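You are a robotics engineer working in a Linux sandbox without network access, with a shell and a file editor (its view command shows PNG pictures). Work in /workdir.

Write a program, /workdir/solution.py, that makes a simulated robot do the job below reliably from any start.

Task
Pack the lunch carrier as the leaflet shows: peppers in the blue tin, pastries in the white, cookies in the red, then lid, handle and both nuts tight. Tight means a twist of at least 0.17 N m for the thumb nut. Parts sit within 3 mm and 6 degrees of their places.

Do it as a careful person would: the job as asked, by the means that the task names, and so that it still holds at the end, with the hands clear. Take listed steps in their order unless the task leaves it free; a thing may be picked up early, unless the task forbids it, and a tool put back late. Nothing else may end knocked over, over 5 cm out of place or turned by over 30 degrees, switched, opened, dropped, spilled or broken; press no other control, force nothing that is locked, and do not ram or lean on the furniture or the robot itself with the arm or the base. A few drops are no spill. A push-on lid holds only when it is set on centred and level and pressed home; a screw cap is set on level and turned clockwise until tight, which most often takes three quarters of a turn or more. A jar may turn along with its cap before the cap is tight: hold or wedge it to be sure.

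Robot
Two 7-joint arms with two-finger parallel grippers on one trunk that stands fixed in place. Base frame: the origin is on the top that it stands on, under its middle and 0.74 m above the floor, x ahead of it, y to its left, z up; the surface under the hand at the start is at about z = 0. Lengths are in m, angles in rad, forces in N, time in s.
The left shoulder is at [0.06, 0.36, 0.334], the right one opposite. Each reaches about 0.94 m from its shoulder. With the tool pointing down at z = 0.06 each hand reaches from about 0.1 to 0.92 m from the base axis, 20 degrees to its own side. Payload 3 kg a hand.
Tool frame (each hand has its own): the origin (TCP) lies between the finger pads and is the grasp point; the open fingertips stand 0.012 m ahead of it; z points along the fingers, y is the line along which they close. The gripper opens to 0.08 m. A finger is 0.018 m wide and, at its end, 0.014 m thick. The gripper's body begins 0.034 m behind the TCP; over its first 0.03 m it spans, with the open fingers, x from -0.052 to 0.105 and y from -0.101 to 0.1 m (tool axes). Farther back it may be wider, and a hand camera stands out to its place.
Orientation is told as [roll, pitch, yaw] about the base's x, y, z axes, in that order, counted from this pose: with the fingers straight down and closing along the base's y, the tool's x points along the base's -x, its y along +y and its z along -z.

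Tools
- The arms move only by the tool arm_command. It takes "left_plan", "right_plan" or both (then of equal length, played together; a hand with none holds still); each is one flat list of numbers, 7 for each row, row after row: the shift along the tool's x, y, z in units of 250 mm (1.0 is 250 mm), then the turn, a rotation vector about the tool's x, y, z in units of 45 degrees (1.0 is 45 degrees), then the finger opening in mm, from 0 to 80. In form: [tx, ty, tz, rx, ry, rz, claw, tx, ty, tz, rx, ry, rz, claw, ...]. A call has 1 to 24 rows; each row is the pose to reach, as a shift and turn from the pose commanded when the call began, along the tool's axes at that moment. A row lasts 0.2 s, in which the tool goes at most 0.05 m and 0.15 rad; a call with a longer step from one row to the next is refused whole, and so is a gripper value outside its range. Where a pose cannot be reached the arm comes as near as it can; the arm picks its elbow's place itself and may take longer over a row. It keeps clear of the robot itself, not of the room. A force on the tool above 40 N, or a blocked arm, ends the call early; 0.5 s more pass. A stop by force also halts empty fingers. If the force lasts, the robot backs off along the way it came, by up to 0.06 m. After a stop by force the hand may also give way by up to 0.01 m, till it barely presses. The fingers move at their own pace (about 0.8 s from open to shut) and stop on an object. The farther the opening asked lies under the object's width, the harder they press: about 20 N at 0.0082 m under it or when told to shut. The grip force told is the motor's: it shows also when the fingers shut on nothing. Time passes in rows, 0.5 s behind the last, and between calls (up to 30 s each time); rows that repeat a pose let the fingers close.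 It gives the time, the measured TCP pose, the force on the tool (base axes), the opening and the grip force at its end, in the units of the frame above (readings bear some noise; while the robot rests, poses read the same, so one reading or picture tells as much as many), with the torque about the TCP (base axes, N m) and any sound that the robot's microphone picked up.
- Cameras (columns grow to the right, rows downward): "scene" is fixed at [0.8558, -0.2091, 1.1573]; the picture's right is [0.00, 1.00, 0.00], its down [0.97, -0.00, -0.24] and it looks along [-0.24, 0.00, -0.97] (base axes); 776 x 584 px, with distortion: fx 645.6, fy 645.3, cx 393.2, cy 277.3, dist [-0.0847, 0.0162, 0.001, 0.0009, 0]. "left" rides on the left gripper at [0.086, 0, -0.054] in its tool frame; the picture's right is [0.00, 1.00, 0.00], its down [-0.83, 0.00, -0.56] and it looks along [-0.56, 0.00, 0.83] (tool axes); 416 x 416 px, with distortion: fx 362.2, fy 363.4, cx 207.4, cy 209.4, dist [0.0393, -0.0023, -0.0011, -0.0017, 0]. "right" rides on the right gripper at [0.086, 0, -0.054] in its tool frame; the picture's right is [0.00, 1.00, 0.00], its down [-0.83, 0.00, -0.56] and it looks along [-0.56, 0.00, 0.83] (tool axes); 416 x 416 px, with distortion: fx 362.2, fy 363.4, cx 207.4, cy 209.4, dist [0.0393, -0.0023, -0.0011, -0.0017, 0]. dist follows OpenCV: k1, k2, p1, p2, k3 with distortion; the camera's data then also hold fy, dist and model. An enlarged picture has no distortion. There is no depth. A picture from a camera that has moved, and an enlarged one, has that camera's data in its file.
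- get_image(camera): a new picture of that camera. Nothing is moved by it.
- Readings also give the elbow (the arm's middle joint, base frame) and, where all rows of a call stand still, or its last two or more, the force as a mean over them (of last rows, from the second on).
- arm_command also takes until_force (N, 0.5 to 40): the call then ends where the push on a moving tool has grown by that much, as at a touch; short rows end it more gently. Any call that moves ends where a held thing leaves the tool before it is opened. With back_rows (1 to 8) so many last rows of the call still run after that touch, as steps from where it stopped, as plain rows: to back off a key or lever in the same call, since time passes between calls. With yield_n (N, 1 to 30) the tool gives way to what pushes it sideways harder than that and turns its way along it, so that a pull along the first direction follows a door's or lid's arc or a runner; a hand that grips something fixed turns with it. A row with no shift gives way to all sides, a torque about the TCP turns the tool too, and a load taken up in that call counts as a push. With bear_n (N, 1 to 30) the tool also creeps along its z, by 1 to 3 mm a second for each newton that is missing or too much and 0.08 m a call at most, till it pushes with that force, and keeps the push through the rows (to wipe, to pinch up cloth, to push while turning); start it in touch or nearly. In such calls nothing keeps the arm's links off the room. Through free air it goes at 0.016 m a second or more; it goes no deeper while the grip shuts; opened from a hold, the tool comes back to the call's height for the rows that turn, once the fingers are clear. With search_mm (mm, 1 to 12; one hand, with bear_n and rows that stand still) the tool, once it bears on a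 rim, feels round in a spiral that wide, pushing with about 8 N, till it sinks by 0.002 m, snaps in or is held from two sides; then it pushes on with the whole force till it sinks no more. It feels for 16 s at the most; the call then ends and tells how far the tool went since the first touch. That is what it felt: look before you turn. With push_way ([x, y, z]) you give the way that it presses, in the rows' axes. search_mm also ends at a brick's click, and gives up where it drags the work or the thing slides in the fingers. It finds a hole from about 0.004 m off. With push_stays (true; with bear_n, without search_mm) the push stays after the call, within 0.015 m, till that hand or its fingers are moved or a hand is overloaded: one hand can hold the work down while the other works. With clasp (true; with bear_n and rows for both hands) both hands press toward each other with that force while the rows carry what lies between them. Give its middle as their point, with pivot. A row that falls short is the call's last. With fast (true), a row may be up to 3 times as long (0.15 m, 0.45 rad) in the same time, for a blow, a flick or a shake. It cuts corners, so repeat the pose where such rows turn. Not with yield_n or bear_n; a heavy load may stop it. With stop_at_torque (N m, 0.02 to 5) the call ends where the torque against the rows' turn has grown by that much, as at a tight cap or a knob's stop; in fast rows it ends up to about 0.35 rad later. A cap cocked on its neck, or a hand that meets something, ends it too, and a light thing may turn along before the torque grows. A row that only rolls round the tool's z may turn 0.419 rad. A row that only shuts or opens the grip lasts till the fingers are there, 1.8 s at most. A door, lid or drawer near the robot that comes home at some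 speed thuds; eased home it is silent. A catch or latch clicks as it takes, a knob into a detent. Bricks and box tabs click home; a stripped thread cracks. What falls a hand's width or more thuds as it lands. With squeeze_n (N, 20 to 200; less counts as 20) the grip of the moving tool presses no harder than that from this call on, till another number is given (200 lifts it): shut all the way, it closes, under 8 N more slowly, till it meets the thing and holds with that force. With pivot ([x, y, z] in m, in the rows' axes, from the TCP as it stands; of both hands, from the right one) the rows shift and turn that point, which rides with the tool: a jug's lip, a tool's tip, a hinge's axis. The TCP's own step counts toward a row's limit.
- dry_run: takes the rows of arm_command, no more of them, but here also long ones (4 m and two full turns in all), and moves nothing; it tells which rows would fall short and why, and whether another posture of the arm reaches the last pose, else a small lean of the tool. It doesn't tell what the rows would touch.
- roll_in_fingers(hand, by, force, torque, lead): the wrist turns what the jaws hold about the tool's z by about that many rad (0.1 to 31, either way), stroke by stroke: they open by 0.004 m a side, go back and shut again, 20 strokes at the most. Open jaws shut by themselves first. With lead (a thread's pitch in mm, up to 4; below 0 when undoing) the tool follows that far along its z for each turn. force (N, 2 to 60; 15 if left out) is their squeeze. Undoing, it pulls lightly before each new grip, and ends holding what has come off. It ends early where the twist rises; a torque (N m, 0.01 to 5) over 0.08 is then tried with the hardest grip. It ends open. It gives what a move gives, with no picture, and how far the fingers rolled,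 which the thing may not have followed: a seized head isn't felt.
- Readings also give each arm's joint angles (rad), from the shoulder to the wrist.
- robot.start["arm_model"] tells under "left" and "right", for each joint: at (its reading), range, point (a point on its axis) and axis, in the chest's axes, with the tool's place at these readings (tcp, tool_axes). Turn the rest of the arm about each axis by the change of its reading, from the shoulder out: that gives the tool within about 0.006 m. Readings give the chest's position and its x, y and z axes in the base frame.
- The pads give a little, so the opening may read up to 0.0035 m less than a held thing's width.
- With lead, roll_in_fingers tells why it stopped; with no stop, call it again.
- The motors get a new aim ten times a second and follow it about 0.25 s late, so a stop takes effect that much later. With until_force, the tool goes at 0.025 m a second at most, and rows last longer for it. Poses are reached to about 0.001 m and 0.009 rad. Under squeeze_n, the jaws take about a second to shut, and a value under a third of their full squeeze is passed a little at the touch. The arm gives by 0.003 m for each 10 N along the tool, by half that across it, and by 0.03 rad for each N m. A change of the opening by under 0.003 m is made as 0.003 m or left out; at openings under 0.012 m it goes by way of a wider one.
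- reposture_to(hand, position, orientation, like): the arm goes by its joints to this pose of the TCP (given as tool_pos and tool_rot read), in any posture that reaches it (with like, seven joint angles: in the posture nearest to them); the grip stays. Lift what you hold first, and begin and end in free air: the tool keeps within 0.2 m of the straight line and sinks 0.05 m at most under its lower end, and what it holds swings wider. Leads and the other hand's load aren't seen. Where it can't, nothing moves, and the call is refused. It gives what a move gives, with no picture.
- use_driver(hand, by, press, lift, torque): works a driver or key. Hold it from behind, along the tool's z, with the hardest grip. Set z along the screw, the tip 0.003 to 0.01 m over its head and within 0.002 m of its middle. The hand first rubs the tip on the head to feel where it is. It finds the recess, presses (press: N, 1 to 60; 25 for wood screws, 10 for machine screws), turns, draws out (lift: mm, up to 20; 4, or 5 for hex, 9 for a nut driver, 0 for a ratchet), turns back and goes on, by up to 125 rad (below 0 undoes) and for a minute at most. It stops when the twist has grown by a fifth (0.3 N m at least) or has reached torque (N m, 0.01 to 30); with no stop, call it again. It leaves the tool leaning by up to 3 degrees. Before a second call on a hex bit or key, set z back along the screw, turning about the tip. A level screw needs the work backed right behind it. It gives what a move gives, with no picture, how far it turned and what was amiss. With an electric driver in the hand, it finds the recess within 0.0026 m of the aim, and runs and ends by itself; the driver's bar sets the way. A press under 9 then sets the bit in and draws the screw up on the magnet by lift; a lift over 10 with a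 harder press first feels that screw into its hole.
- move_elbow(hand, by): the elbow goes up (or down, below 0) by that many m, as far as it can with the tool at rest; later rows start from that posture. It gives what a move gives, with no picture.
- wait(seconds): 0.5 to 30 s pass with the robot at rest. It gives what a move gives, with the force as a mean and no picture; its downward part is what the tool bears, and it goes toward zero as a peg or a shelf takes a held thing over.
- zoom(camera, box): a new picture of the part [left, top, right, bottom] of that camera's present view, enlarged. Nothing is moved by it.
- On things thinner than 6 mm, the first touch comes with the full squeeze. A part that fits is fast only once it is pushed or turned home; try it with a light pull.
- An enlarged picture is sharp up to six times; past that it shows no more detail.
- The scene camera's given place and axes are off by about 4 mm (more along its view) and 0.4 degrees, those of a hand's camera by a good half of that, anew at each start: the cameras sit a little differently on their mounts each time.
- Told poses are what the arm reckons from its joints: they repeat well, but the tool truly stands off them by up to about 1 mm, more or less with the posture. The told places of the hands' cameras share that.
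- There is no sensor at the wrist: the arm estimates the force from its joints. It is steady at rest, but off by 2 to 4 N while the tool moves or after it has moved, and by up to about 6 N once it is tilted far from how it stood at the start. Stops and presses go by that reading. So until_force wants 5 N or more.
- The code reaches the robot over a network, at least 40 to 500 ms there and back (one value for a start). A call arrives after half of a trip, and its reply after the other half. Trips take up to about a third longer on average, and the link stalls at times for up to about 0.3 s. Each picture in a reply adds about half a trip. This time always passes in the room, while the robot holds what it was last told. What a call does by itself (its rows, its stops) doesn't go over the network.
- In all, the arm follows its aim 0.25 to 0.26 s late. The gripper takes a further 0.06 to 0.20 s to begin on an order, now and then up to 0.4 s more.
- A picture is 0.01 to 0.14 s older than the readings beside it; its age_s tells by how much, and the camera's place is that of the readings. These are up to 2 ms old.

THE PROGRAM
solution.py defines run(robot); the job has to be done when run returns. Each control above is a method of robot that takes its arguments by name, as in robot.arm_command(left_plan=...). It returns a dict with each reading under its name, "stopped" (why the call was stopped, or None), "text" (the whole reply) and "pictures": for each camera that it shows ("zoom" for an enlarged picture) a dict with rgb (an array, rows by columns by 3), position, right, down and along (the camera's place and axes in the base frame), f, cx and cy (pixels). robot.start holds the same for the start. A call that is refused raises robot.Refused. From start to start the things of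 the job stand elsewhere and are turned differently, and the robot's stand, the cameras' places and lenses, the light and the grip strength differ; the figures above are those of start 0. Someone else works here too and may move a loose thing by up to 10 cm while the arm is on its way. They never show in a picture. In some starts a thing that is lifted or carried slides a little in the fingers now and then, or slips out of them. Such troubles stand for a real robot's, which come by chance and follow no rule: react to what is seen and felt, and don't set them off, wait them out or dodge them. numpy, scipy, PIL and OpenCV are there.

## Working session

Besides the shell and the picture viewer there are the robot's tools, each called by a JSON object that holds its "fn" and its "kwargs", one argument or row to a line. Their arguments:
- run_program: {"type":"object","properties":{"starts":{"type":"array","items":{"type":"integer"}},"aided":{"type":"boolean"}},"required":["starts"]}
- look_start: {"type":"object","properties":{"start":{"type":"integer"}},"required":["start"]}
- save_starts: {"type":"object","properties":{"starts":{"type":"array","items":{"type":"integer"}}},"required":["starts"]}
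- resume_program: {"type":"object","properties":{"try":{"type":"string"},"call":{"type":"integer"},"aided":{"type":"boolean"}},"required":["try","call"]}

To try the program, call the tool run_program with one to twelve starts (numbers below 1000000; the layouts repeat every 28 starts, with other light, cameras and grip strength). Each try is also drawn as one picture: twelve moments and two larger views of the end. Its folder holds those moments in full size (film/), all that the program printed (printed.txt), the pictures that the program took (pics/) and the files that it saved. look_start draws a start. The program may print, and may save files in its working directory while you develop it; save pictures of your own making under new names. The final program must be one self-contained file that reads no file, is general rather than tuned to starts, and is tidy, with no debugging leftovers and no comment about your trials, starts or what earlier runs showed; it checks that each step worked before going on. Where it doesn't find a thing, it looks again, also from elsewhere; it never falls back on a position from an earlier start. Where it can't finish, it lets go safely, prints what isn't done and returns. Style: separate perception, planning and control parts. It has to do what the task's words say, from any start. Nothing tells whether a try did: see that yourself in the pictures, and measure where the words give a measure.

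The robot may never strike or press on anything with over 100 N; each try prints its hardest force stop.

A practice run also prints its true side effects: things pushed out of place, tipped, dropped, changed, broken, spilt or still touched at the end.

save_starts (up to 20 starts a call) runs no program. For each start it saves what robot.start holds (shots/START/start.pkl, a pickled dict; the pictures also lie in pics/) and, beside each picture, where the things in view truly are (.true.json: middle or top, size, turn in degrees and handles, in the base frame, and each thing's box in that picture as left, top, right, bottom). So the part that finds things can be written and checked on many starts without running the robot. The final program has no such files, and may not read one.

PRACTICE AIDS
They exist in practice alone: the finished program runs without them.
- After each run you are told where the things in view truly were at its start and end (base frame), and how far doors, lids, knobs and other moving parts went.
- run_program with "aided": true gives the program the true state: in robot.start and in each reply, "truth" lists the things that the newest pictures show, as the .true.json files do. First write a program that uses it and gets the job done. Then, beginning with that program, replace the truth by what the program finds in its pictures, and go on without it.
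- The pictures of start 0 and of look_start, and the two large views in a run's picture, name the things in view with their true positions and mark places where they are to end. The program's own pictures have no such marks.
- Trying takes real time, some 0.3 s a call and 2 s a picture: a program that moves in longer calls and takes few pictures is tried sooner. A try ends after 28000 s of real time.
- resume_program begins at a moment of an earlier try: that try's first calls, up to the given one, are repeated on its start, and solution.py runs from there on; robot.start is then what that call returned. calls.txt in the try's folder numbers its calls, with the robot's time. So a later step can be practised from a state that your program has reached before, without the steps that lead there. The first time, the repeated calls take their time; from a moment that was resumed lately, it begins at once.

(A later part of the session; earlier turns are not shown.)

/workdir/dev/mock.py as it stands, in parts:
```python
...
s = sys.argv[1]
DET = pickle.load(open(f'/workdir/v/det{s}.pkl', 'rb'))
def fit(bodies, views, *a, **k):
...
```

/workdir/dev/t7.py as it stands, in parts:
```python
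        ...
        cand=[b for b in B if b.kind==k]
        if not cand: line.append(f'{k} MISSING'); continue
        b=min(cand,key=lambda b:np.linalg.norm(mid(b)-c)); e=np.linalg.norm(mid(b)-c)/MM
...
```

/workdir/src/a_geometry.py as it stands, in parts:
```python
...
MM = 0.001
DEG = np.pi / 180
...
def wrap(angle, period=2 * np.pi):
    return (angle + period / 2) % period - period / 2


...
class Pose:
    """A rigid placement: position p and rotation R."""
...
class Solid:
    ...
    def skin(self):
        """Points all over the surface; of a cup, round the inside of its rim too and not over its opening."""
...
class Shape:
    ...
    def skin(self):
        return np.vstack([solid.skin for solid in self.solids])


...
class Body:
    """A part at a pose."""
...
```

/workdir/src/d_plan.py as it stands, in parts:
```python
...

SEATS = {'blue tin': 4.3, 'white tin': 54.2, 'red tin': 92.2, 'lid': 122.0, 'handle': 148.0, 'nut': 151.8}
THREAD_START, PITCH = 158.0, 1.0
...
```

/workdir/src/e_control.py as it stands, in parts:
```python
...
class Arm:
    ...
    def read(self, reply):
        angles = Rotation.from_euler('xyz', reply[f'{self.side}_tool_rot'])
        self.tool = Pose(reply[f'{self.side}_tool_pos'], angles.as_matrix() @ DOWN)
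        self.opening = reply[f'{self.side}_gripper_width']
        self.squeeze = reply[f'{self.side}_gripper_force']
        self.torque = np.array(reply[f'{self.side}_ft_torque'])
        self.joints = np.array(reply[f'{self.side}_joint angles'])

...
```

{"fn": "run_program", "kwargs": {
  "starts": [2,3,4,5,6,7,9,11,12,14,15,16],
  "aided": true
}}

```text
start 2: the program ran to its end; ended at 77 s after 34 calls; force stops 0; side effects: none; picture: runs/024_start2/film.png
truly, at the start (base frame, m): carrier frame middle [0.506, -0.17, 0.082], turned -153.0 degrees; blue food tin middle [0.576, -0.423, 0.036], turned -24.0 degrees; white food tin middle [0.658, -0.619, 0.03], turned 88.0 degrees; red food tin middle [0.341, -0.441, 0.023], turned 43.0 degrees; stuffed pepper middle [0.656, -0.1, 0.019], turned -179.0 degrees; stuffed pepper middle [0.657, 0.025, 0.029], turned -33.0 degrees; stuffed pepper middle [0.631, 0.21, 0.029], turned 49.0 degrees; stuffed pepper middle [0.653, 0.309, 0.019], turned -11.0 degrees; coiled pastry middle [0.542, -0.02, 0.019], turned 173.0 degrees; coiled pastry middle [0.555, 0.075, 0.019], turned 90.0 degrees; syrup cookie middle [0.478, -0.02, 0.019], turned 90.0 degrees; syrup cookie middle [0.478, 0.058, 0.019], turned 90.0 degrees; syrup cookie middle [0.412, 0.18, 0.019], turned 144.0 degrees; syrup cookie middle [0.401, 0.259, 0.019], turned -30.0 degrees; carrier lid middle [0.39, -0.616, 0.021], turned 82.0 degrees; carrier handle middle [0.408, 0.06, 0.03], turned 90.0 degrees
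truly, at the end (base frame, m): carrier frame middle [0.506, -0.17, 0.082], turned -153.0 degrees; blue food tin middle [0.576, -0.423, 0.036], turned -24.0 degrees; white food tin middle [0.658, -0.619, 0.03], turned 88.0 degrees; red food tin middle [0.341, -0.441, 0.023], turned 43.0 degrees; stuffed pepper middle [0.656, -0.1, 0.019], turned -179.0 degrees; stuffed pepper middle [0.657, 0.025, 0.029], turned -33.0 degrees; stuffed pepper middle [0.631, 0.21, 0.029], turned 49.0 degrees; stuffed pepper middle [0.653, 0.309, 0.019], turned -11.0 degrees; coiled pastry middle [0.542, -0.02, 0.019], turned 173.0 degrees; coiled pastry middle [0.555, 0.075, 0.019], turned 90.0 degrees; syrup cookie middle [0.478, -0.02, 0.019], turned 90.0 degrees; syrup cookie middle [0.478, 0.058, 0.019], turned 90.0 degrees; syrup cookie middle [0.412, 0.18, 0.019], turned 144.0 degrees; syrup cookie middle [0.401, 0.259, 0.019], turned -30.0 degrees; carrier lid middle [0.39, -0.616, 0.021], turned 82.0 degrees; carrier handle middle [0.408, 0.06, 0.03], turned 90.0 degrees
[34 77] stopped as asked
[34 77] end

start 3: the program ran to its end; ended at 53 s after 25 calls; force stops 0; side effects: none; picture: runs/024_start3/film.png
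truly, at the start (base frame, m): carrier frame middle [0.468, -0.189, 0.082], turned 91.0 degrees; blue food tin middle [0.641, -0.322, 0.036], turned -37.0 degrees; white food tin middle [0.595, -0.577, 0.03], turned 92.0 degrees; red food tin middle [0.371, -0.448, 0.026], turned -174.0 degrees; stuffed pepper middle [0.649, -0.035, 0.029], turned 99.0 degrees; stuffed pepper middle [0.63, 0.058, 0.029], turned 90.0 degrees; stuffed pepper middle [0.549, 0.288, 0.021], turned 31.0 degrees; stuffed pepper middle [0.641, 0.303, 0.019], turned -2.0 degrees; coiled pastry middle [0.55, -0.032, 0.019], turned -127.0 degrees; coiled pastry middle [0.571, 0.112, 0.019], turned 176.0 degrees; syrup cookie middle [0.465, -0.01, 0.019], turned -126.0 degrees; syrup cookie middle [0.478, 0.058, 0.019], turned 90.0 degrees; syrup cookie middle [0.537, 0.213, 0.019], turned -68.0 degrees; syrup cookie middle [0.451, 0.263, 0.019], turned -128.0 degrees; carrier lid middle [0.445, -0.582, 0.021], turned 92.0 degrees; carrier handle middle [0.408, 0.06, 0.03], turned 90.0 degrees
truly, at the end (base frame, m): carrier frame middle [0.468, -0.189, 0.082], turned 91.0 degrees; blue food tin middle [0.641, -0.322, 0.036], turned -37.0 degrees; white food tin middle [0.595, -0.577, 0.03], turned 92.0 degrees; red food tin middle [0.371, -0.448, 0.026], turned -174.0 degrees; stuffed pepper middle [0.649, -0.035, 0.029], turned 99.0 degrees; stuffed pepper middle [0.63, 0.058, 0.029], turned 90.0 degrees; stuffed pepper middle [0.549, 0.288, 0.021], turned 31.0 degrees; stuffed pepper middle [0.641, 0.303, 0.019], turned -2.0 degrees; coiled pastry middle [0.55, -0.032, 0.019], turned -127.0 degrees; coiled pastry middle [0.571, 0.112, 0.019], turned 176.0 degrees; syrup cookie middle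 [0.465, -0.01, 0.019], turned -126.0 degrees; syrup cookie middle [0.478, 0.058, 0.019], turned 90.0 degrees; syrup cookie middle [0.537, 0.213, 0.019], turned -68.0 degrees; syrup cookie middle [0.451, 0.263, 0.019], turned -128.0 degrees; carrier lid middle [0.445, -0.582, 0.021], turned 92.0 degrees; carrier handle middle [0.408, 0.06, 0.03], turned 90.0 degrees
[25 52] stopped as asked
[25 52] end

start 4: the program ran to its end; ended at 49 s after 25 calls; force stops 0; side effects: none; picture: runs/024_start4/film.png
truly, at the start (base frame, m): carrier frame middle [0.539, -0.178, 0.082], turned -128.0 degrees; blue food tin middle [0.636, -0.357, 0.036], turned -2.0 degrees; white food tin middle [0.647, -0.605, 0.03], turned -61.0 degrees; red food tin middle [0.448, -0.393, 0.026], turned 92.0 degrees; stuffed pepper middle [0.704, -0.048, 0.019], turned 91.0 degrees; stuffed pepper middle [0.667, 0.244, 0.029], turned 172.0 degrees; stuffed pepper middle [0.645, 0.07, 0.029], turned -179.0 degrees; stuffed pepper middle [0.534, 0.328, 0.021], turned -169.0 degrees; coiled pastry middle [0.555, -0.015, 0.019], turned 90.0 degrees; coiled pastry middle [0.555, 0.075, 0.019], turned 90.0 degrees; syrup cookie middle [0.463, -0.028, 0.019], turned -44.0 degrees; syrup cookie middle [0.488, 0.05, 0.019], turned 141.0 degrees; syrup cookie middle [0.628, 0.153, 0.019], turned 126.0 degrees; syrup cookie middle [0.41, 0.259, 0.019], turned -28.0 degrees; carrier lid middle [0.413, -0.58, 0.021], turned -73.0 degrees; carrier handle middle [0.408, 0.06, 0.03], turned 90.0 degrees
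truly, at the end (base frame, m): carrier frame middle [0.539, -0.178, 0.082], turned -128.0 degrees; blue food tin middle [0.636, -0.357, 0.036], turned -2.0 degrees; white food tin middle [0.647, -0.605, 0.03], turned -61.0 degrees; red food tin middle [0.448, -0.393, 0.026], turned 92.0 degrees; stuffed pepper middle [0.704, -0.048, 0.019], turned 91.0 degrees; stuffed pepper middle [0.667, 0.244, 0.029], turned 172.0 degrees; stuffed pepper middle [0.645, 0.07, 0.029], turned -179.0 degrees; stuffed pepper middle [0.534, 0.328, 0.021], turned -169.0 degrees; coiled pastry middle [0.555, -0.015, 0.019], turned 90.0 degrees; coiled pastry middle [0.555, 0.075, 0.019], turned 90.0 degrees; syrup cookie middle [0.463, -0.028, 0.019], turned -44.0 degrees; syrup cookie middle [0.488, 0.05, 0.019], turned 141.0 degrees; syrup cookie middle [0.628, 0.153, 0.019], turned 126.0 degrees; syrup cookie middle [0.41, 0.259, 0.019], turned -28.0 degrees; carrier lid middle [0.413, -0.58, 0.021], turned -73.0 degrees; carrier handle middle [0.408, 0.06, 0.03], turned 90.0 degrees
[25 49] stopped as asked
[25 49] end

start 5: the program ran to its end; ended at 42 s after 24 calls; force stops 0; side effects: none; picture: runs/024_start5/film.png
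truly, at the start (base frame, m): carrier frame middle [0.533, -0.181, 0.082], turned -96.0 degrees; blue food tin middle [0.622, -0.413, 0.036], turned 86.0 degrees; white food tin middle [0.639, -0.591, 0.03], turned 90.0 degrees; red food tin middle [0.417, -0.368, 0.026], turned 5.0 degrees; stuffed pepper middle [0.676, -0.103, 0.019], turned 7.0 degrees; stuffed pepper middle [0.661, 0.065, 0.029], turned 137.0 degrees; stuffed pepper middle [0.63, 0.136, 0.029], turned 90.0 degrees; stuffed pepper middle [0.585, 0.307, 0.019], turned 152.0 degrees; coiled pastry middle [0.555, -0.015, 0.019], turned 90.0 degrees; coiled pastry middle [0.548, 0.082, 0.019], turned 95.0 degrees; syrup cookie middle [0.478, -0.02, 0.019], turned 90.0 degrees; syrup cookie middle [0.459, 0.044, 0.019], turned -13.0 degrees; syrup cookie middle [0.418, 0.181, 0.019], turned 100.0 degrees; syrup cookie middle [0.408, 0.264, 0.019], turned -15.0 degrees; carrier lid middle [0.486, -0.615, 0.021], turned -88.0 degrees; carrier handle middle [0.408, 0.06, 0.03], turned 90.0 degrees
truly, at the end (base frame, m): carrier frame middle [0.533, -0.181, 0.082], turned -96.0 degrees; blue food tin middle [0.622, -0.413, 0.036], turned 86.0 degrees; white food tin middle [0.639, -0.591, 0.03], turned 90.0 degrees; red food tin middle [0.417, -0.368, 0.026], turned 5.0 degrees; stuffed pepper middle [0.676, -0.103, 0.019], turned 7.0 degrees; stuffed pepper middle [0.661, 0.065, 0.029], turned 137.0 degrees; stuffed pepper middle [0.63, 0.136, 0.029], turned 90.0 degrees; stuffed pepper middle [0.585, 0.307, 0.019], turned 152.0 degrees; coiled pastry middle [0.555, -0.015, 0.019], turned 90.0 degrees; coiled pastry middle [0.548, 0.082, 0.019], turned 95.0 degrees; syrup cookie middle [0.478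, -0.02, 0.019], turned 90.0 degrees; syrup cookie middle [0.459, 0.044, 0.019], turned -13.0 degrees; syrup cookie middle [0.418, 0.181, 0.019], turned 100.0 degrees; syrup cookie middle [0.408, 0.264, 0.019], turned -15.0 degrees; carrier lid middle [0.486, -0.615, 0.021], turned -88.0 degrees; carrier handle middle [0.408, 0.06, 0.03], turned 90.0 degrees
[24 42] stopped as asked
[24 42] end

start 6: the program ran to its end; ended at 46 s after 25 calls; force stops 0; side effects: none; picture: runs/024_start6/film.png
truly, at the start (base frame, m): carrier frame middle [0.54, -0.181, 0.082], turned 84.0 degrees; blue food tin middle [0.512, -0.377, 0.036], turned 151.0 degrees; white food tin middle [0.605, -0.62, 0.03], turned 33.0 degrees; red food tin middle [0.294, -0.333, 0.018], turned 95.0 degrees; stuffed pepper middle [0.644, -0.023, 0.029], turned -102.0 degrees; stuffed pepper middle [0.667, 0.075, 0.029], turned -3.0 degrees; stuffed pepper middle [0.63, 0.136, 0.029], turned 90.0 degrees; stuffed pepper middle [0.615, 0.232, 0.029], turned -92.0 degrees; coiled pastry middle [0.555, -0.015, 0.019], turned 90.0 degrees; coiled pastry middle [0.555, 0.075, 0.019], turned 90.0 degrees; syrup cookie middle [0.478, -0.02, 0.019], turned 90.0 degrees; syrup cookie middle [0.478, 0.058, 0.019], turned 90.0 degrees; syrup cookie middle [0.406, 0.202, 0.019], turned -66.0 degrees; syrup cookie middle [0.476, 0.282, 0.015], turned -51.0 degrees; carrier lid middle [0.387, -0.61, 0.021], turned 84.0 degrees; carrier handle middle [0.408, 0.06, 0.03], turned 90.0 degrees
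truly, at the end (base frame, m): carrier frame middle [0.54, -0.181, 0.082], turned 84.0 degrees; blue food tin middle [0.512, -0.377, 0.036], turned 151.0 degrees; white food tin middle [0.605, -0.62, 0.03], turned 33.0 degrees; red food tin middle [0.294, -0.333, 0.018], turned 95.0 degrees; stuffed pepper middle [0.644, -0.023, 0.029], turned -102.0 degrees; stuffed pepper middle [0.667, 0.075, 0.029], turned -3.0 degrees; stuffed pepper middle [0.63, 0.136, 0.029], turned 90.0 degrees; stuffed pepper middle [0.615, 0.232, 0.029], turned -92.0 degrees; coiled pastry middle [0.555, -0.015, 0.019], turned 90.0 degrees; coiled pastry middle [0.555, 0.075, 0.019], turned 90.0 degrees; syrup cookie middle [0.478, -0.02, 0.019], turned 90.0 degrees; syrup cookie middle [0.478, 0.058, 0.019], turned 90.0 degrees; syrup cookie middle [0.406, 0.202, 0.019], turned -66.0 degrees; syrup cookie middle [0.476, 0.282, 0.015], turned -51.0 degrees; carrier lid middle [0.387, -0.61, 0.021], turned 84.0 degrees; carrier handle middle [0.408, 0.06, 0.03], turned 90.0 degrees
[25 46] stopped as asked
[25 46] end

start 7: the program ran to its end; ended at 53 s after 24 calls; force stops 0; side effects: none; picture: runs/024_start7/film.png
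truly, at the start (base frame, m): carrier frame middle [0.51, -0.155, 0.082], turned 169.0 degrees; blue food tin middle [0.607, -0.37, 0.036], turned 91.0 degrees; white food tin middle [0.609, -0.556, 0.03], turned 91.0 degrees; red food tin middle [0.416, -0.339, 0.026], turned -72.0 degrees; stuffed pepper middle [0.647, -0.06, 0.029], turned -11.0 degrees; stuffed pepper middle [0.63, 0.058, 0.029], turned 90.0 degrees; stuffed pepper middle [0.406, 0.284, 0.022], turned 177.0 degrees; stuffed pepper middle [0.598, 0.193, 0.029], turned 100.0 degrees; coiled pastry middle [0.555, -0.015, 0.019], turned 90.0 degrees; coiled pastry middle [0.555, 0.075, 0.019], turned 90.0 degrees; syrup cookie middle [0.475, -0.039, 0.019], turned -36.0 degrees; syrup cookie middle [0.478, 0.058, 0.019], turned 90.0 degrees; syrup cookie middle [0.481, 0.286, 0.011], turned 57.0 degrees; syrup cookie middle [0.624, 0.128, 0.019], turned -37.0 degrees; carrier lid middle [0.433, -0.57, 0.021], turned 163.0 degrees; carrier handle middle [0.383, 0.149, 0.03], turned -99.0 degrees
truly, at the end (base frame, m): carrier frame middle [0.51, -0.155, 0.082], turned 169.0 degrees; blue food tin middle [0.607, -0.37, 0.036], turned 91.0 degrees; white food tin middle [0.609, -0.556, 0.03], turned 91.0 degrees; red food tin middle [0.416, -0.339, 0.026], turned -72.0 degrees; stuffed pepper middle [0.647, -0.06, 0.029], turned -11.0 degrees; stuffed pepper middle [0.63, 0.058, 0.029], turned 90.0 degrees; stuffed pepper middle [0.406, 0.284, 0.022], turned 177.0 degrees; stuffed pepper middle [0.598, 0.193, 0.029], turned 100.0 degrees; coiled pastry middle [0.555, -0.015, 0.019], turned 90.0 degrees; coiled pastry middle [0.555, 0.075, 0.019], turned 90.0 degrees; syrup cookie middle [0.475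, -0.039, 0.019], turned -36.0 degrees; syrup cookie middle [0.478, 0.058, 0.019], turned 90.0 degrees; syrup cookie middle [0.481, 0.286, 0.011], turned 57.0 degrees; syrup cookie middle [0.624, 0.128, 0.019], turned -37.0 degrees; carrier lid middle [0.433, -0.57, 0.021], turned 163.0 degrees; carrier handle middle [0.383, 0.149, 0.03], turned -99.0 degrees
[24 52] stopped as asked
[24 52] end

start 9: the program ran to its end; ended at 50 s after 24 calls; force stops 0; side effects: none; picture: runs/024_start9/film.png
truly, at the start (base frame, m): carrier frame middle [0.406, -0.188, 0.082], turned 179.0 degrees; blue food tin middle [0.618, -0.38, 0.036], turned 142.0 degrees; white food tin middle [0.616, -0.599, 0.03], turned -70.0 degrees; red food tin middle [0.344, -0.321, 0.023], turned 0.0 degrees; stuffed pepper middle [0.63, -0.02, 0.029], turned 90.0 degrees; stuffed pepper middle [0.63, 0.058, 0.029], turned 90.0 degrees; stuffed pepper middle [0.63, 0.136, 0.029], turned 90.0 degrees; stuffed pepper middle [0.537, 0.252, 0.029], turned -171.0 degrees; coiled pastry middle [0.548, -0.053, 0.019], turned 168.0 degrees; coiled pastry middle [0.556, 0.149, 0.019], turned -49.0 degrees; syrup cookie middle [0.478, -0.02, 0.019], turned 90.0 degrees; syrup cookie middle [0.478, 0.058, 0.019], turned 90.0 degrees; syrup cookie middle [0.478, 0.136, 0.019], turned 90.0 degrees; syrup cookie middle [0.641, 0.216, 0.019], turned -75.0 degrees; carrier lid middle [0.431, -0.499, 0.021], turned -156.0 degrees; carrier handle middle [0.399, 0.033, 0.03], turned 72.0 degrees
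truly, at the end (base frame, m): carrier frame middle [0.406, -0.188, 0.082], turned 179.0 degrees; blue food tin middle [0.618, -0.38, 0.036], turned 142.0 degrees; white food tin middle [0.616, -0.599, 0.03], turned -70.0 degrees; red food tin middle [0.344, -0.321, 0.023], turned 0.0 degrees; stuffed pepper middle [0.63, -0.02, 0.029], turned 90.0 degrees; stuffed pepper middle [0.63, 0.058, 0.029], turned 90.0 degrees; stuffed pepper middle [0.63, 0.136, 0.029], turned 90.0 degrees; stuffed pepper middle [0.537, 0.252, 0.029], turned -171.0 degrees; coiled pastry middle [0.548, -0.053, 0.019], turned 168.0 degrees; coiled pastry middle [0.556, 0.149, 0.019], turned -49.0 degrees; syrup cookie middle [0.478, -0.02, 0.019], turned 90.0 degrees; syrup cookie middle [0.478, 0.058, 0.019], turned 90.0 degrees; syrup cookie middle [0.478, 0.136, 0.019], turned 90.0 degrees; syrup cookie middle [0.641, 0.216, 0.019], turned -75.0 degrees; carrier lid middle [0.431, -0.499, 0.021], turned -156.0 degrees; carrier handle middle [0.399, 0.033, 0.03], turned 72.0 degrees
[24 49] stopped as asked
[24 49] end

start 11: the program ran to its end; ended at 52 s after 24 calls; force stops 0; side effects: none; picture: runs/024_start11/film.png
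truly, at the start (base frame, m): carrier frame middle [0.476, -0.166, 0.082], turned 89.0 degrees; blue food tin middle [0.632, -0.401, 0.036], turned 22.0 degrees; white food tin middle [0.592, -0.575, 0.03], turned 88.0 degrees; red food tin middle [0.323, -0.305, 0.019], turned -97.0 degrees; stuffed pepper middle [0.63, -0.02, 0.029], turned 90.0 degrees; stuffed pepper middle [0.63, 0.058, 0.029], turned 90.0 degrees; stuffed pepper middle [0.625, 0.307, 0.019], turned 6.0 degrees; stuffed pepper middle [0.418, 0.283, 0.023], turned -28.0 degrees; coiled pastry middle [0.548, -0.023, 0.019], turned 175.0 degrees; coiled pastry middle [0.555, 0.075, 0.019], turned 90.0 degrees; syrup cookie middle [0.478, -0.02, 0.019], turned 90.0 degrees; syrup cookie middle [0.478, 0.058, 0.019], turned 90.0 degrees; syrup cookie middle [0.56, 0.279, 0.015], turned -124.0 degrees; syrup cookie middle [0.411, 0.201, 0.019], turned 3.0 degrees; carrier lid middle [0.427, -0.609, 0.021], turned 39.0 degrees; carrier handle middle [0.408, 0.06, 0.03], turned 90.0 degrees
truly, at the end (base frame, m): carrier frame middle [0.476, -0.166, 0.082], turned 89.0 degrees; blue food tin middle [0.632, -0.401, 0.036], turned 22.0 degrees; white food tin middle [0.592, -0.575, 0.03], turned 88.0 degrees; red food tin middle [0.323, -0.305, 0.019], turned -97.0 degrees; stuffed pepper middle [0.63, -0.02, 0.029], turned 90.0 degrees; stuffed pepper middle [0.63, 0.058, 0.029], turned 90.0 degrees; stuffed pepper middle [0.625, 0.307, 0.019], turned 6.0 degrees; stuffed pepper middle [0.418, 0.283, 0.023], turned -28.0 degrees; coiled pastry middle [0.548, -0.023, 0.019], turned 175.0 degrees; coiled pastry middle [0.555, 0.075, 0.019], turned 90.0 degrees; syrup cookie middle [0.478, -0.02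, 0.019], turned 90.0 degrees; syrup cookie middle [0.478, 0.058, 0.019], turned 90.0 degrees; syrup cookie middle [0.56, 0.279, 0.015], turned -124.0 degrees; syrup cookie middle [0.411, 0.201, 0.019], turned 3.0 degrees; carrier lid middle [0.427, -0.609, 0.021], turned 39.0 degrees; carrier handle middle [0.408, 0.06, 0.03], turned 90.0 degrees
[24 51] stopped as asked
[24 51] end

start 12: the program ran to its end; ended at 48 s after 24 calls; force stops 0; side effects: none; picture: runs/024_start12/film.png
truly, at the start (base frame, m): carrier frame middle [0.453, -0.162, 0.082], turned -15.0 degrees; blue food tin middle [0.595, -0.382, 0.036], turned 90.0 degrees; white food tin middle [0.656, -0.621, 0.03], turned -66.0 degrees; red food tin middle [0.393, -0.391, 0.026], turned -125.0 degrees; stuffed pepper middle [0.669, -0.049, 0.029], turned 115.0 degrees; stuffed pepper middle [0.63, 0.058, 0.029], turned 90.0 degrees; stuffed pepper middle [0.63, 0.136, 0.029], turned 90.0 degrees; stuffed pepper middle [0.627, 0.284, 0.022], turned -102.0 degrees; coiled pastry middle [0.563, -0.025, 0.019], turned -98.0 degrees; coiled pastry middle [0.498, 0.157, 0.019], turned 79.0 degrees; syrup cookie middle [0.559, 0.044, 0.019], turned 121.0 degrees; syrup cookie middle [0.492, 0.053, 0.019], turned -166.0 degrees; syrup cookie middle [0.547, 0.272, 0.017], turned 122.0 degrees; syrup cookie middle [0.406, 0.185, 0.019], turned 69.0 degrees; carrier lid middle [0.403, -0.608, 0.021], turned 66.0 degrees; carrier handle middle [0.408, 0.06, 0.03], turned 90.0 degrees
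truly, at the end (base frame, m): carrier frame middle [0.453, -0.162, 0.082], turned -15.0 degrees; blue food tin middle [0.595, -0.382, 0.036], turned 90.0 degrees; white food tin middle [0.656, -0.621, 0.03], turned -66.0 degrees; red food tin middle [0.393, -0.391, 0.026], turned -125.0 degrees; stuffed pepper middle [0.669, -0.049, 0.029], turned 115.0 degrees; stuffed pepper middle [0.63, 0.058, 0.029], turned 90.0 degrees; stuffed pepper middle [0.63, 0.136, 0.029], turned 90.0 degrees; stuffed pepper middle [0.627, 0.284, 0.022], turned -102.0 degrees; coiled pastry middle [0.563, -0.025, 0.019], turned -98.0 degrees; coiled pastry middle [0.498, 0.157, 0.019], turned 79.0 degrees; syrup cookie middle [0.559, 0.044, 0.019], turned 121.0 degrees; syrup cookie middle [0.492, 0.053, 0.019], turned -166.0 degrees; syrup cookie middle [0.547, 0.272, 0.017], turned 122.0 degrees; syrup cookie middle [0.406, 0.185, 0.019], turned 69.0 degrees; carrier lid middle [0.403, -0.608, 0.021], turned 66.0 degrees; carrier handle middle [0.408, 0.06, 0.03], turned 90.0 degrees
[24 47] stopped as asked
[24 47] end

start 14: the program ran to its end; ended at 46 s after 24 calls; force stops 0; side effects: none; picture: runs/024_start14/film.png
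truly, at the start (base frame, m): carrier frame middle [0.503, -0.186, 0.082], turned 78.0 degrees; blue food tin middle [0.588, -0.401, 0.036], turned 95.0 degrees; white food tin middle [0.648, -0.582, 0.03], turned -17.0 degrees; red food tin middle [0.281, -0.318, 0.018], turned -28.0 degrees; stuffed pepper middle [0.63, -0.02, 0.029], turned 90.0 degrees; stuffed pepper middle [0.668, 0.188, 0.029], turned 115.0 degrees; stuffed pepper middle [0.549, 0.308, 0.019], turned -4.0 degrees; stuffed pepper middle [0.618, 0.297, 0.019], turned 176.0 degrees; coiled pastry middle [0.564, -0.001, 0.019], turned 81.0 degrees; coiled pastry middle [0.58, 0.133, 0.019], turned -31.0 degrees; syrup cookie middle [0.461, -0.018, 0.019], turned -26.0 degrees; syrup cookie middle [0.478, 0.058, 0.019], turned 90.0 degrees; syrup cookie middle [0.402, 0.183, 0.019], turned -135.0 degrees; syrup cookie middle [0.455, 0.263, 0.019], turned -55.0 degrees; carrier lid middle [0.444, -0.611, 0.021], turned 171.0 degrees; carrier handle middle [0.408, 0.06, 0.03], turned 90.0 degrees
truly, at the end (base frame, m): carrier frame middle [0.503, -0.186, 0.082], turned 78.0 degrees; blue food tin middle [0.588, -0.401, 0.036], turned 95.0 degrees; white food tin middle [0.648, -0.582, 0.03], turned -17.0 degrees; red food tin middle [0.281, -0.318, 0.018], turned -28.0 degrees; stuffed pepper middle [0.63, -0.02, 0.029], turned 90.0 degrees; stuffed pepper middle [0.668, 0.188, 0.029], turned 115.0 degrees; stuffed pepper middle [0.549, 0.308, 0.019], turned -4.0 degrees; stuffed pepper middle [0.618, 0.297, 0.019], turned 176.0 degrees; coiled pastry middle [0.564, -0.001, 0.019], turned 81.0 degrees; coiled pastry middle [0.58, 0.133, 0.019], turned -31.0 degrees; syrup cookie middle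 [0.461, -0.018, 0.019], turned -26.0 degrees; syrup cookie middle [0.478, 0.058, 0.019], turned 90.0 degrees; syrup cookie middle [0.402, 0.183, 0.019], turned -135.0 degrees; syrup cookie middle [0.455, 0.263, 0.019], turned -55.0 degrees; carrier lid middle [0.444, -0.611, 0.021], turned 171.0 degrees; carrier handle middle [0.408, 0.06, 0.03], turned 90.0 degrees
[24 46] stopped as asked
[24 46] end

start 15: the program ran to its end; ended at 55 s after 25 calls; force stops 0; side effects: none; picture: runs/024_start15/film.png
truly, at the start (base frame, m): carrier frame middle [0.461, -0.195, 0.082], turned 163.0 degrees; blue food tin middle [0.636, -0.329, 0.036], turned -82.0 degrees; white food tin middle [0.654, -0.569, 0.03], turned -72.0 degrees; red food tin middle [0.365, -0.413, 0.026], turned -97.0 degrees; stuffed pepper middle [0.665, 0.141, 0.029], turned 38.0 degrees; stuffed pepper middle [0.654, 0.072, 0.029], turned -47.0 degrees; stuffed pepper middle [0.556, 0.287, 0.021], turned 73.0 degrees; stuffed pepper middle [0.651, 0.237, 0.029], turned -13.0 degrees; coiled pastry middle [0.563, -0.014, 0.019], turned 91.0 degrees; coiled pastry middle [0.57, 0.099, 0.019], turned 171.0 degrees; syrup cookie middle [0.466, -0.052, 0.019], turned -26.0 degrees; syrup cookie middle [0.47, 0.07, 0.019], turned 5.0 degrees; syrup cookie middle [0.547, 0.19, 0.019], turned -100.0 degrees; syrup cookie middle [0.475, 0.184, 0.019], turned -4.0 degrees; carrier lid middle [0.432, -0.592, 0.021], turned 106.0 degrees; carrier handle middle [0.387, 0.043, 0.03], turned -90.0 degrees
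truly, at the end (base frame, m): carrier frame middle [0.461, -0.195, 0.082], turned 163.0 degrees; blue food tin middle [0.636, -0.329, 0.036], turned -82.0 degrees; white food tin middle [0.654, -0.569, 0.03], turned -72.0 degrees; red food tin middle [0.365, -0.413, 0.026], turned -97.0 degrees; stuffed pepper middle [0.665, 0.141, 0.029], turned 38.0 degrees; stuffed pepper middle [0.654, 0.072, 0.029], turned -47.0 degrees; stuffed pepper middle [0.556, 0.287, 0.021], turned 73.0 degrees; stuffed pepper middle [0.651, 0.237, 0.029], turned -13.0 degrees; coiled pastry middle [0.563, -0.014, 0.019], turned 91.0 degrees; coiled pastry middle [0.57, 0.099, 0.019], turned 171.0 degrees; syrup cookie middle [0.466, -0.052, 0.019], turned -26.0 degrees; syrup cookie middle [0.47, 0.07, 0.019], turned 5.0 degrees; syrup cookie middle [0.547, 0.19, 0.019], turned -100.0 degrees; syrup cookie middle [0.475, 0.184, 0.019], turned -4.0 degrees; carrier lid middle [0.432, -0.592, 0.021], turned 106.0 degrees; carrier handle middle [0.387, 0.043, 0.03], turned -90.0 degrees
[25 54] stopped as asked
[25 54] end

start 16: the program ran to its end; ended at 46 s after 24 calls; force stops 0; side effects: none; picture: runs/024_start16/film.png
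truly, at the start (base frame, m): carrier frame middle [0.463, -0.176, 0.082], turned 97.0 degrees; blue food tin middle [0.537, -0.402, 0.036], turned -6.0 degrees; white food tin middle [0.641, -0.592, 0.03], turned -78.0 degrees; red food tin middle [0.312, -0.38, 0.022], turned -80.0 degrees; stuffed pepper middle [0.642, -0.036, 0.029], turned -163.0 degrees; stuffed pepper middle [0.703, 0.04, 0.02], turned -112.0 degrees; stuffed pepper middle [0.63, 0.136, 0.029], turned 90.0 degrees; stuffed pepper middle [0.627, 0.228, 0.029], turned 138.0 degrees; coiled pastry middle [0.552, 0.001, 0.019], turned 15.0 degrees; coiled pastry middle [0.555, 0.075, 0.019], turned 90.0 degrees; syrup cookie middle [0.478, -0.02, 0.019], turned 90.0 degrees; syrup cookie middle [0.478, 0.058, 0.019], turned 90.0 degrees; syrup cookie middle [0.501, 0.185, 0.019], turned -137.0 degrees; syrup cookie middle [0.428, 0.247, 0.019], turned -26.0 degrees; carrier lid middle [0.485, -0.552, 0.021], turned -12.0 degrees; carrier handle middle [0.408, 0.06, 0.03], turned 90.0 degrees
truly, at the end (base frame, m): carrier frame middle [0.463, -0.176, 0.082], turned 97.0 degrees; blue food tin middle [0.537, -0.402, 0.036], turned -6.0 degrees; white food tin middle [0.641, -0.592, 0.03], turned -78.0 degrees; red food tin middle [0.312, -0.38, 0.022], turned -80.0 degrees; stuffed pepper middle [0.642, -0.036, 0.029], turned -163.0 degrees; stuffed pepper middle [0.703, 0.04, 0.02], turned -112.0 degrees; stuffed pepper middle [0.63, 0.136, 0.029], turned 90.0 degrees; stuffed pepper middle [0.627, 0.228, 0.029], turned 138.0 degrees; coiled pastry middle [0.552, 0.001, 0.019], turned 15.0 degrees; coiled pastry middle [0.555, 0.075, 0.019], turned 90.0 degrees; syrup cookie middle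 [0.478, -0.02, 0.019], turned 90.0 degrees; syrup cookie middle [0.478, 0.058, 0.019], turned 90.0 degrees; syrup cookie middle [0.501, 0.185, 0.019], turned -137.0 degrees; syrup cookie middle [0.428, 0.247, 0.019], turned -26.0 degrees; carrier lid middle [0.485, -0.552, 0.021], turned -12.0 degrees; carrier handle middle [0.408, 0.06, 0.03], turned 90.0 degrees
[24 46] stopped as asked
[24 46] end
```

```bash
cd /workdir
cat > dev/det.py <<'EOF'
"""state01.txt -> v/detN.pkl, and compare with the truth"""
import sys, pickle, json, glob, numpy as np
exec(''.join(open(f).read() for f in sorted(glob.glob('/workdir/src/[a-c]_*.py'))))
NAMES = {'carrier frame': 'frame', 'blue food tin': 'blue tin', 'white food tin': 'white tin', 'red food tin': 'red tin', 'stuffed pepper': 'pepper', 'coiled pastry': 'pastry', 'syrup cookie': 'cookie', 'carrier lid': 'lid', 'carrier handle': 'handle'}
for run in sys.argv[1:]:
    s = int(run.split('start')[1]) % 28
    st = eval(open(f'{run}/state01.txt').read().replace('np.float64', ''))
    pickle.dump({k: [(t[0], np.array(t[1]), np.array(t[2])) for t in v] for k, v in st['table'].items()}, open(f'/workdir/v/det{s}.pkl', 'wb'))
    bodies = [Body(t[0], Pose(t[1], t[2])) for v in st['table'].values() for t in v]
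    T = json.load(open(glob.glob(f'/workdir/shots/{s}/pics/*scene.true.json')[0])); T = T if isinstance(T, list) else T.get('things', T)
    out = []
    for t in T:
        k = NAMES.get(t['name'])
        if not k: continue
        c = [b for b in bodies if b.kind == k]
        if not c: out.append(f'{k} MISSING'); continue
        mid = lambda b: b.pose((b.shape.skin.min(0) + b.shape.skin.max(0)) / 2)
        b = min(c, key=lambda b: np.linalg.norm(mid(b) - t['centre'])); e = np.linalg.norm((mid(b) - t['centre'])[:2]) / MM
        dy = 0 if b.shape.round or b.fallen else wrap(b.pose.yaw / DEG - t['yaw'], 180)
        if e > 2.5 or abs(dy) > 2.5 or abs(b.pose.tilt / DEG - t['tilt']) > 5: out.append(f"{k} err {e:.1f} yaw {dy:.1f} tilt {b.pose.tilt / DEG:.0f}/{t['tilt']}")
    print(s, len(bodies), 'nuts', [(int(b.pose.p[0] / MM), int(b.pose.p[1] / MM), int(b.pose.tilt / DEG)) for b in bodies if b.kind == 'nut'], '; '.join(out))
EOF
python3 dev/det.py runs/024_start* runs/022_start13 runs/022_start22 runs/022_start0 runs/022_start10 runs/018_start20 runs/018_start26; grep -h "leant\|STALL\|MISHAP\|elbow" runs/024*/log.txt | cut -c1-200; grep -h "calibrate" runs/024*/log.txt | sed 's/.*q=/q=/; s/d=.*mount/mount/' | tr -s ' '
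```

```text
11 21 nuts [(626, 130, 106), (562, 148, 0)] blue tin err 2.9 yaw -0.7 tilt 0/0; pepper err 4.7 yaw 0.0 tilt 0/0; pepper err 5.8 yaw 0.0 tilt 0/0; pepper err 3.9 yaw 0.0 tilt 82/86; pepper err 3.3 yaw 0.0 tilt 0/14; pastry err 3.5 yaw 0.0 tilt 0/0; pastry err 4.2 yaw 0.0 tilt 0/0; cookie err 3.4 yaw 0.0 tilt 0/0; cookie err 4.2 yaw 0.0 tilt 0/0; cookie err 4.2 yaw 0.0 tilt 19/17; cookie err 3.5 yaw 0.0 tilt 0/0; handle err 4.3 yaw -0.3 tilt 0/0
12 21 nuts [(480, 284, 0), (579, 181, 0)] 
14 21 nuts [(647, 115, 0), (491, 205, 0)] 
15 21 nuts [(395, 228, 0), (391, 167, 0)] white tin err 3.0 yaw 0.1 tilt 0/0; red tin err 3.4 yaw 0.5 tilt 10/9; lid err 3.3 yaw 0.0 tilt 0/0
16 21 nuts [(569, 287, 0), (484, 108, 0)] white tin err 3.5 yaw -0.8 tilt 0/0; red tin err 3.2 yaw 0.5 tilt 7/5; pepper err 2.6 yaw 0.0 tilt 88/86; lid err 3.2 yaw 0.0 tilt 0/0
2 21 nuts [(470, 116, 0), (516, 270, 21)] 
3 21 nuts [(424, 205, 0), (626, 147, 105)] lid err 2.5 yaw 0.0 tilt 0/0
4 21 nuts [(496, 214, 0), (618, 270, 22)] pepper err 2.6 yaw 0.0 tilt 86/86
5 21 nuts [(510, 288, 0), (632, 221, 100)] pepper err 1.3 yaw 0.0 tilt 79/86
6 21 nuts [(634, 289, 0), (536, 147, 0)] blue tin err 2.6 yaw -0.2 tilt 0/0; cookie err 1.1 yaw 0.0 tilt 0/15
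7 21 nuts [(624, 268, 24), (448, 131, 0)] 
9 21 nuts [(386, 241, 0), (420, 166, 0)] 
13 21 nuts [(426, 246, 0), (590, 270, 100)] red tin err 3.1 yaw -0.0 tilt 8/5
22 21 nuts [(509, 225, 0), (636, 161, 104)] 
0 21 nuts [(581, 137, 0), (601, 275, 103)] 
10 21 nuts [(638, 383, 94), (414, 377, 0)] blue tin err 3.0 yaw 0.2 tilt 0/0; red tin err 2.7 yaw 0.5 tilt 0/0; lid err 2.6 yaw 0.0 tilt 0/0
20 21 nuts [(553, 288, 0), (400, 222, 0)] 
26 21 nuts [(526, 280, 0), (535, 150, 0)] 
[  16   33.7]     elbow left [ 0.51  0.61  0.41  1.48 -0.26  1.11 -2.04]  
[  16   30.9]     elbow left [ 0.51  0.54  0.41  1.58 -0.24  1.07 -2.04]  
[  16   28.3]     elbow left [ 0.59  0.71  0.33  1.28 -0.24  1.19 -2.05]  
[  16   33.5]     elbow left [ 0.47  0.68  0.54  1.4  -0.36  1.15 -1.98]  
[  17   34.9]     elbow left [ 0.61  0.64  0.34  1.41 -0.22  1.13 -2.05]  
[  16   29.4]     elbow left [ 0.56  0.6   0.37  1.48 -0.23  1.1  -2.05]  
[  16   28.3]     elbow left [ 0.44  0.7   0.49  1.36 -0.34  1.17 -1.99]  
[  17   29.4]     elbow left [ 0.56  0.66  0.31  1.36 -0.22  1.15 -2.05]  
[  16   32.5]     elbow left [ 0.47  0.68  0.53  1.4  -0.36  1.16 -1.98]  
[  17   33.9]     elbow left [ 0.59  0.64  0.35  1.41 -0.23  1.13 -2.05]  
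[  16   30.8]     elbow left [ 0.47  0.82  0.48  1.14 -0.37  1.26 -2.  ]  
[  17   31.9]     elbow left [ 0.58  0.79  0.29  1.15 -0.22  1.24 -2.07]  
[  16   26.5]     elbow left [ 0.58  0.78  0.3   1.16 -0.22  1.23 -2.06]  
[  16   28.8]     elbow left [ 0.48  0.82  0.47  1.15 -0.36  1.25 -2.01]  
[  17   29.9]     elbow left [ 0.58  0.79  0.3   1.15 -0.23  1.23 -2.06]  
[  16   34.1]     elbow left [ 0.5   0.64  0.36  1.41 -0.24  1.13 -2.05]  
[  16   32.3]     elbow left [ 0.59  0.53  0.41  1.59 -0.23  1.06 -2.04]  
q=0.63 mount [1.39 0.84 4.73] [ 0.39 -0.15 -0.2 ]
q=0.67 mount [ 0.04 0.57 -3.5 ] [-0.08 0.01 -0. ]
q=0.66 mount [-1.32 2.38 -3.11] [0. 0.03 0.12]
q=0.69 mount [0.78 3.84 3.27] [0.25 0.16 0.07]
q=0.69 mount [ 0.06 0.51 -1.93] [ 0.33 0.01 -0.01]
q=0.67 mount [-0.42 2.63 2.2 ] [0.22 0.16 0.14]
q=0.66 mount [-1.37 0.76 -0.03] [ 0.16 -0.14 -0. ]
q=0.68 mount [-0.91 3.63 2.01] [0.63 0.1 0.12]
q=0.68 mount [-0.03 1.99 2.98] [ 0.54 -0.17 -0.11]
q=0.66 mount [-0.64 0.76 3.9 ] [ 0.36 -0.04 0.01]
q=0.68 mount [-2.53 -0.83 -2.5 ] [-0.12 -0.2 0.04]
q=0.65 mount [-0.38 0.22 -0.78] [0.38 0.13 0.11]
q=0.66 mount [ 0.87 1.41 -4.71] [-0.06 0.04 -0.03]
q=0.67 mount [ 0.18 -0.25 -3.2 ] [-0.07 0.05 0.02]
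q=0.66 mount [ 1.66 0.82 -4.74] [ 0.09 0.02 -0.11]
q=0.65 mount [-1.66 1. 0.44] [ 0.26 -0.01 0.11]
q=0.63 mount [0.34 0.29 3.11] [ 0.59 -0.07 -0.07]
q=0.67 mount [-0.13 0.79 -1.46] [0.01 0.01 0. ]
q=0.65 mount [ 2.23 0.85 -1.7 ] [ 0.05 0.22 -0.01]
q=0.66 mount [0.6 1.37 0.76] [-0.02 -0.01 -0.05]
q=0.64 mount [0.14 1.74 5.09] [ 0.48 -0.21 -0.15]
q=0.67 mount [-0.06 2.28 1.82] [0.32 0.06 0.04]
q=0.64 mount [-0.58 1.54 -0.91] [-0.11 0.02 0.06]
q=0.65 mount [ 1.8 0.06 -2.35] [ 0.07 -0.04 -0.15]
```

```bash
cd /workdir && ls && wc -l src/*.py && cat dev/mocks.sh && ls /tmp/mock 2>/dev/null && ls runs | tail -30
```

```text
dev
pics
runs
shots
solution.py
src
start0
v
  409 src/a_geometry.py
  216 src/b_fit.py
  294 src/c_find.py
  383 src/d_plan.py
  445 src/e_control.py
  205 src/f_job.py
 1952 total
#!/bin/bash
# mocks.sh stop starts...
export OMP_NUM_THREADS=1 OPENBLAS_NUM_THREADS=1
stop=$1; shift
printf '%s\n' "$@" | xargs -P 2 -I{} sh -c "timeout 250 python3 /workdir/dev/mock.py {} $stop > /tmp/m{}.txt 2>&1"
for s in "$@"; do echo "-- $s: $(grep -c '] rearrange' /tmp/mock/$s/log.txt) rearr, $(grep -c ' dry ' /tmp/mock/$s/log.txt) dry"; grep -v "is packed" /tmp/m$s.txt | head -12 | cut -c1-200; done
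0
1
10
22
8
log.txt
state01.txt
state02.txt
state03.txt
state04.txt
state05.txt
state06.txt
state07.txt
state08.txt
state09.txt
state10.txt
state11.txt
state12.txt
state13.txt
state14.txt
state15.txt
state16.txt
state17.txt
truth.txt
014_start25
014_start26
015_start10
015_start20
016_start10
017_start10
018_start0
018_start10
018_start20
018_start26
019_start10
020_start26
021_start10
022_start0
022_start10
022_start13
022_start22
023_start22
024_start11
024_start12
024_start14
024_start15
024_start16
024_start2
024_start3
024_start4
024_start5
024_start6
024_start7
024_start9
```

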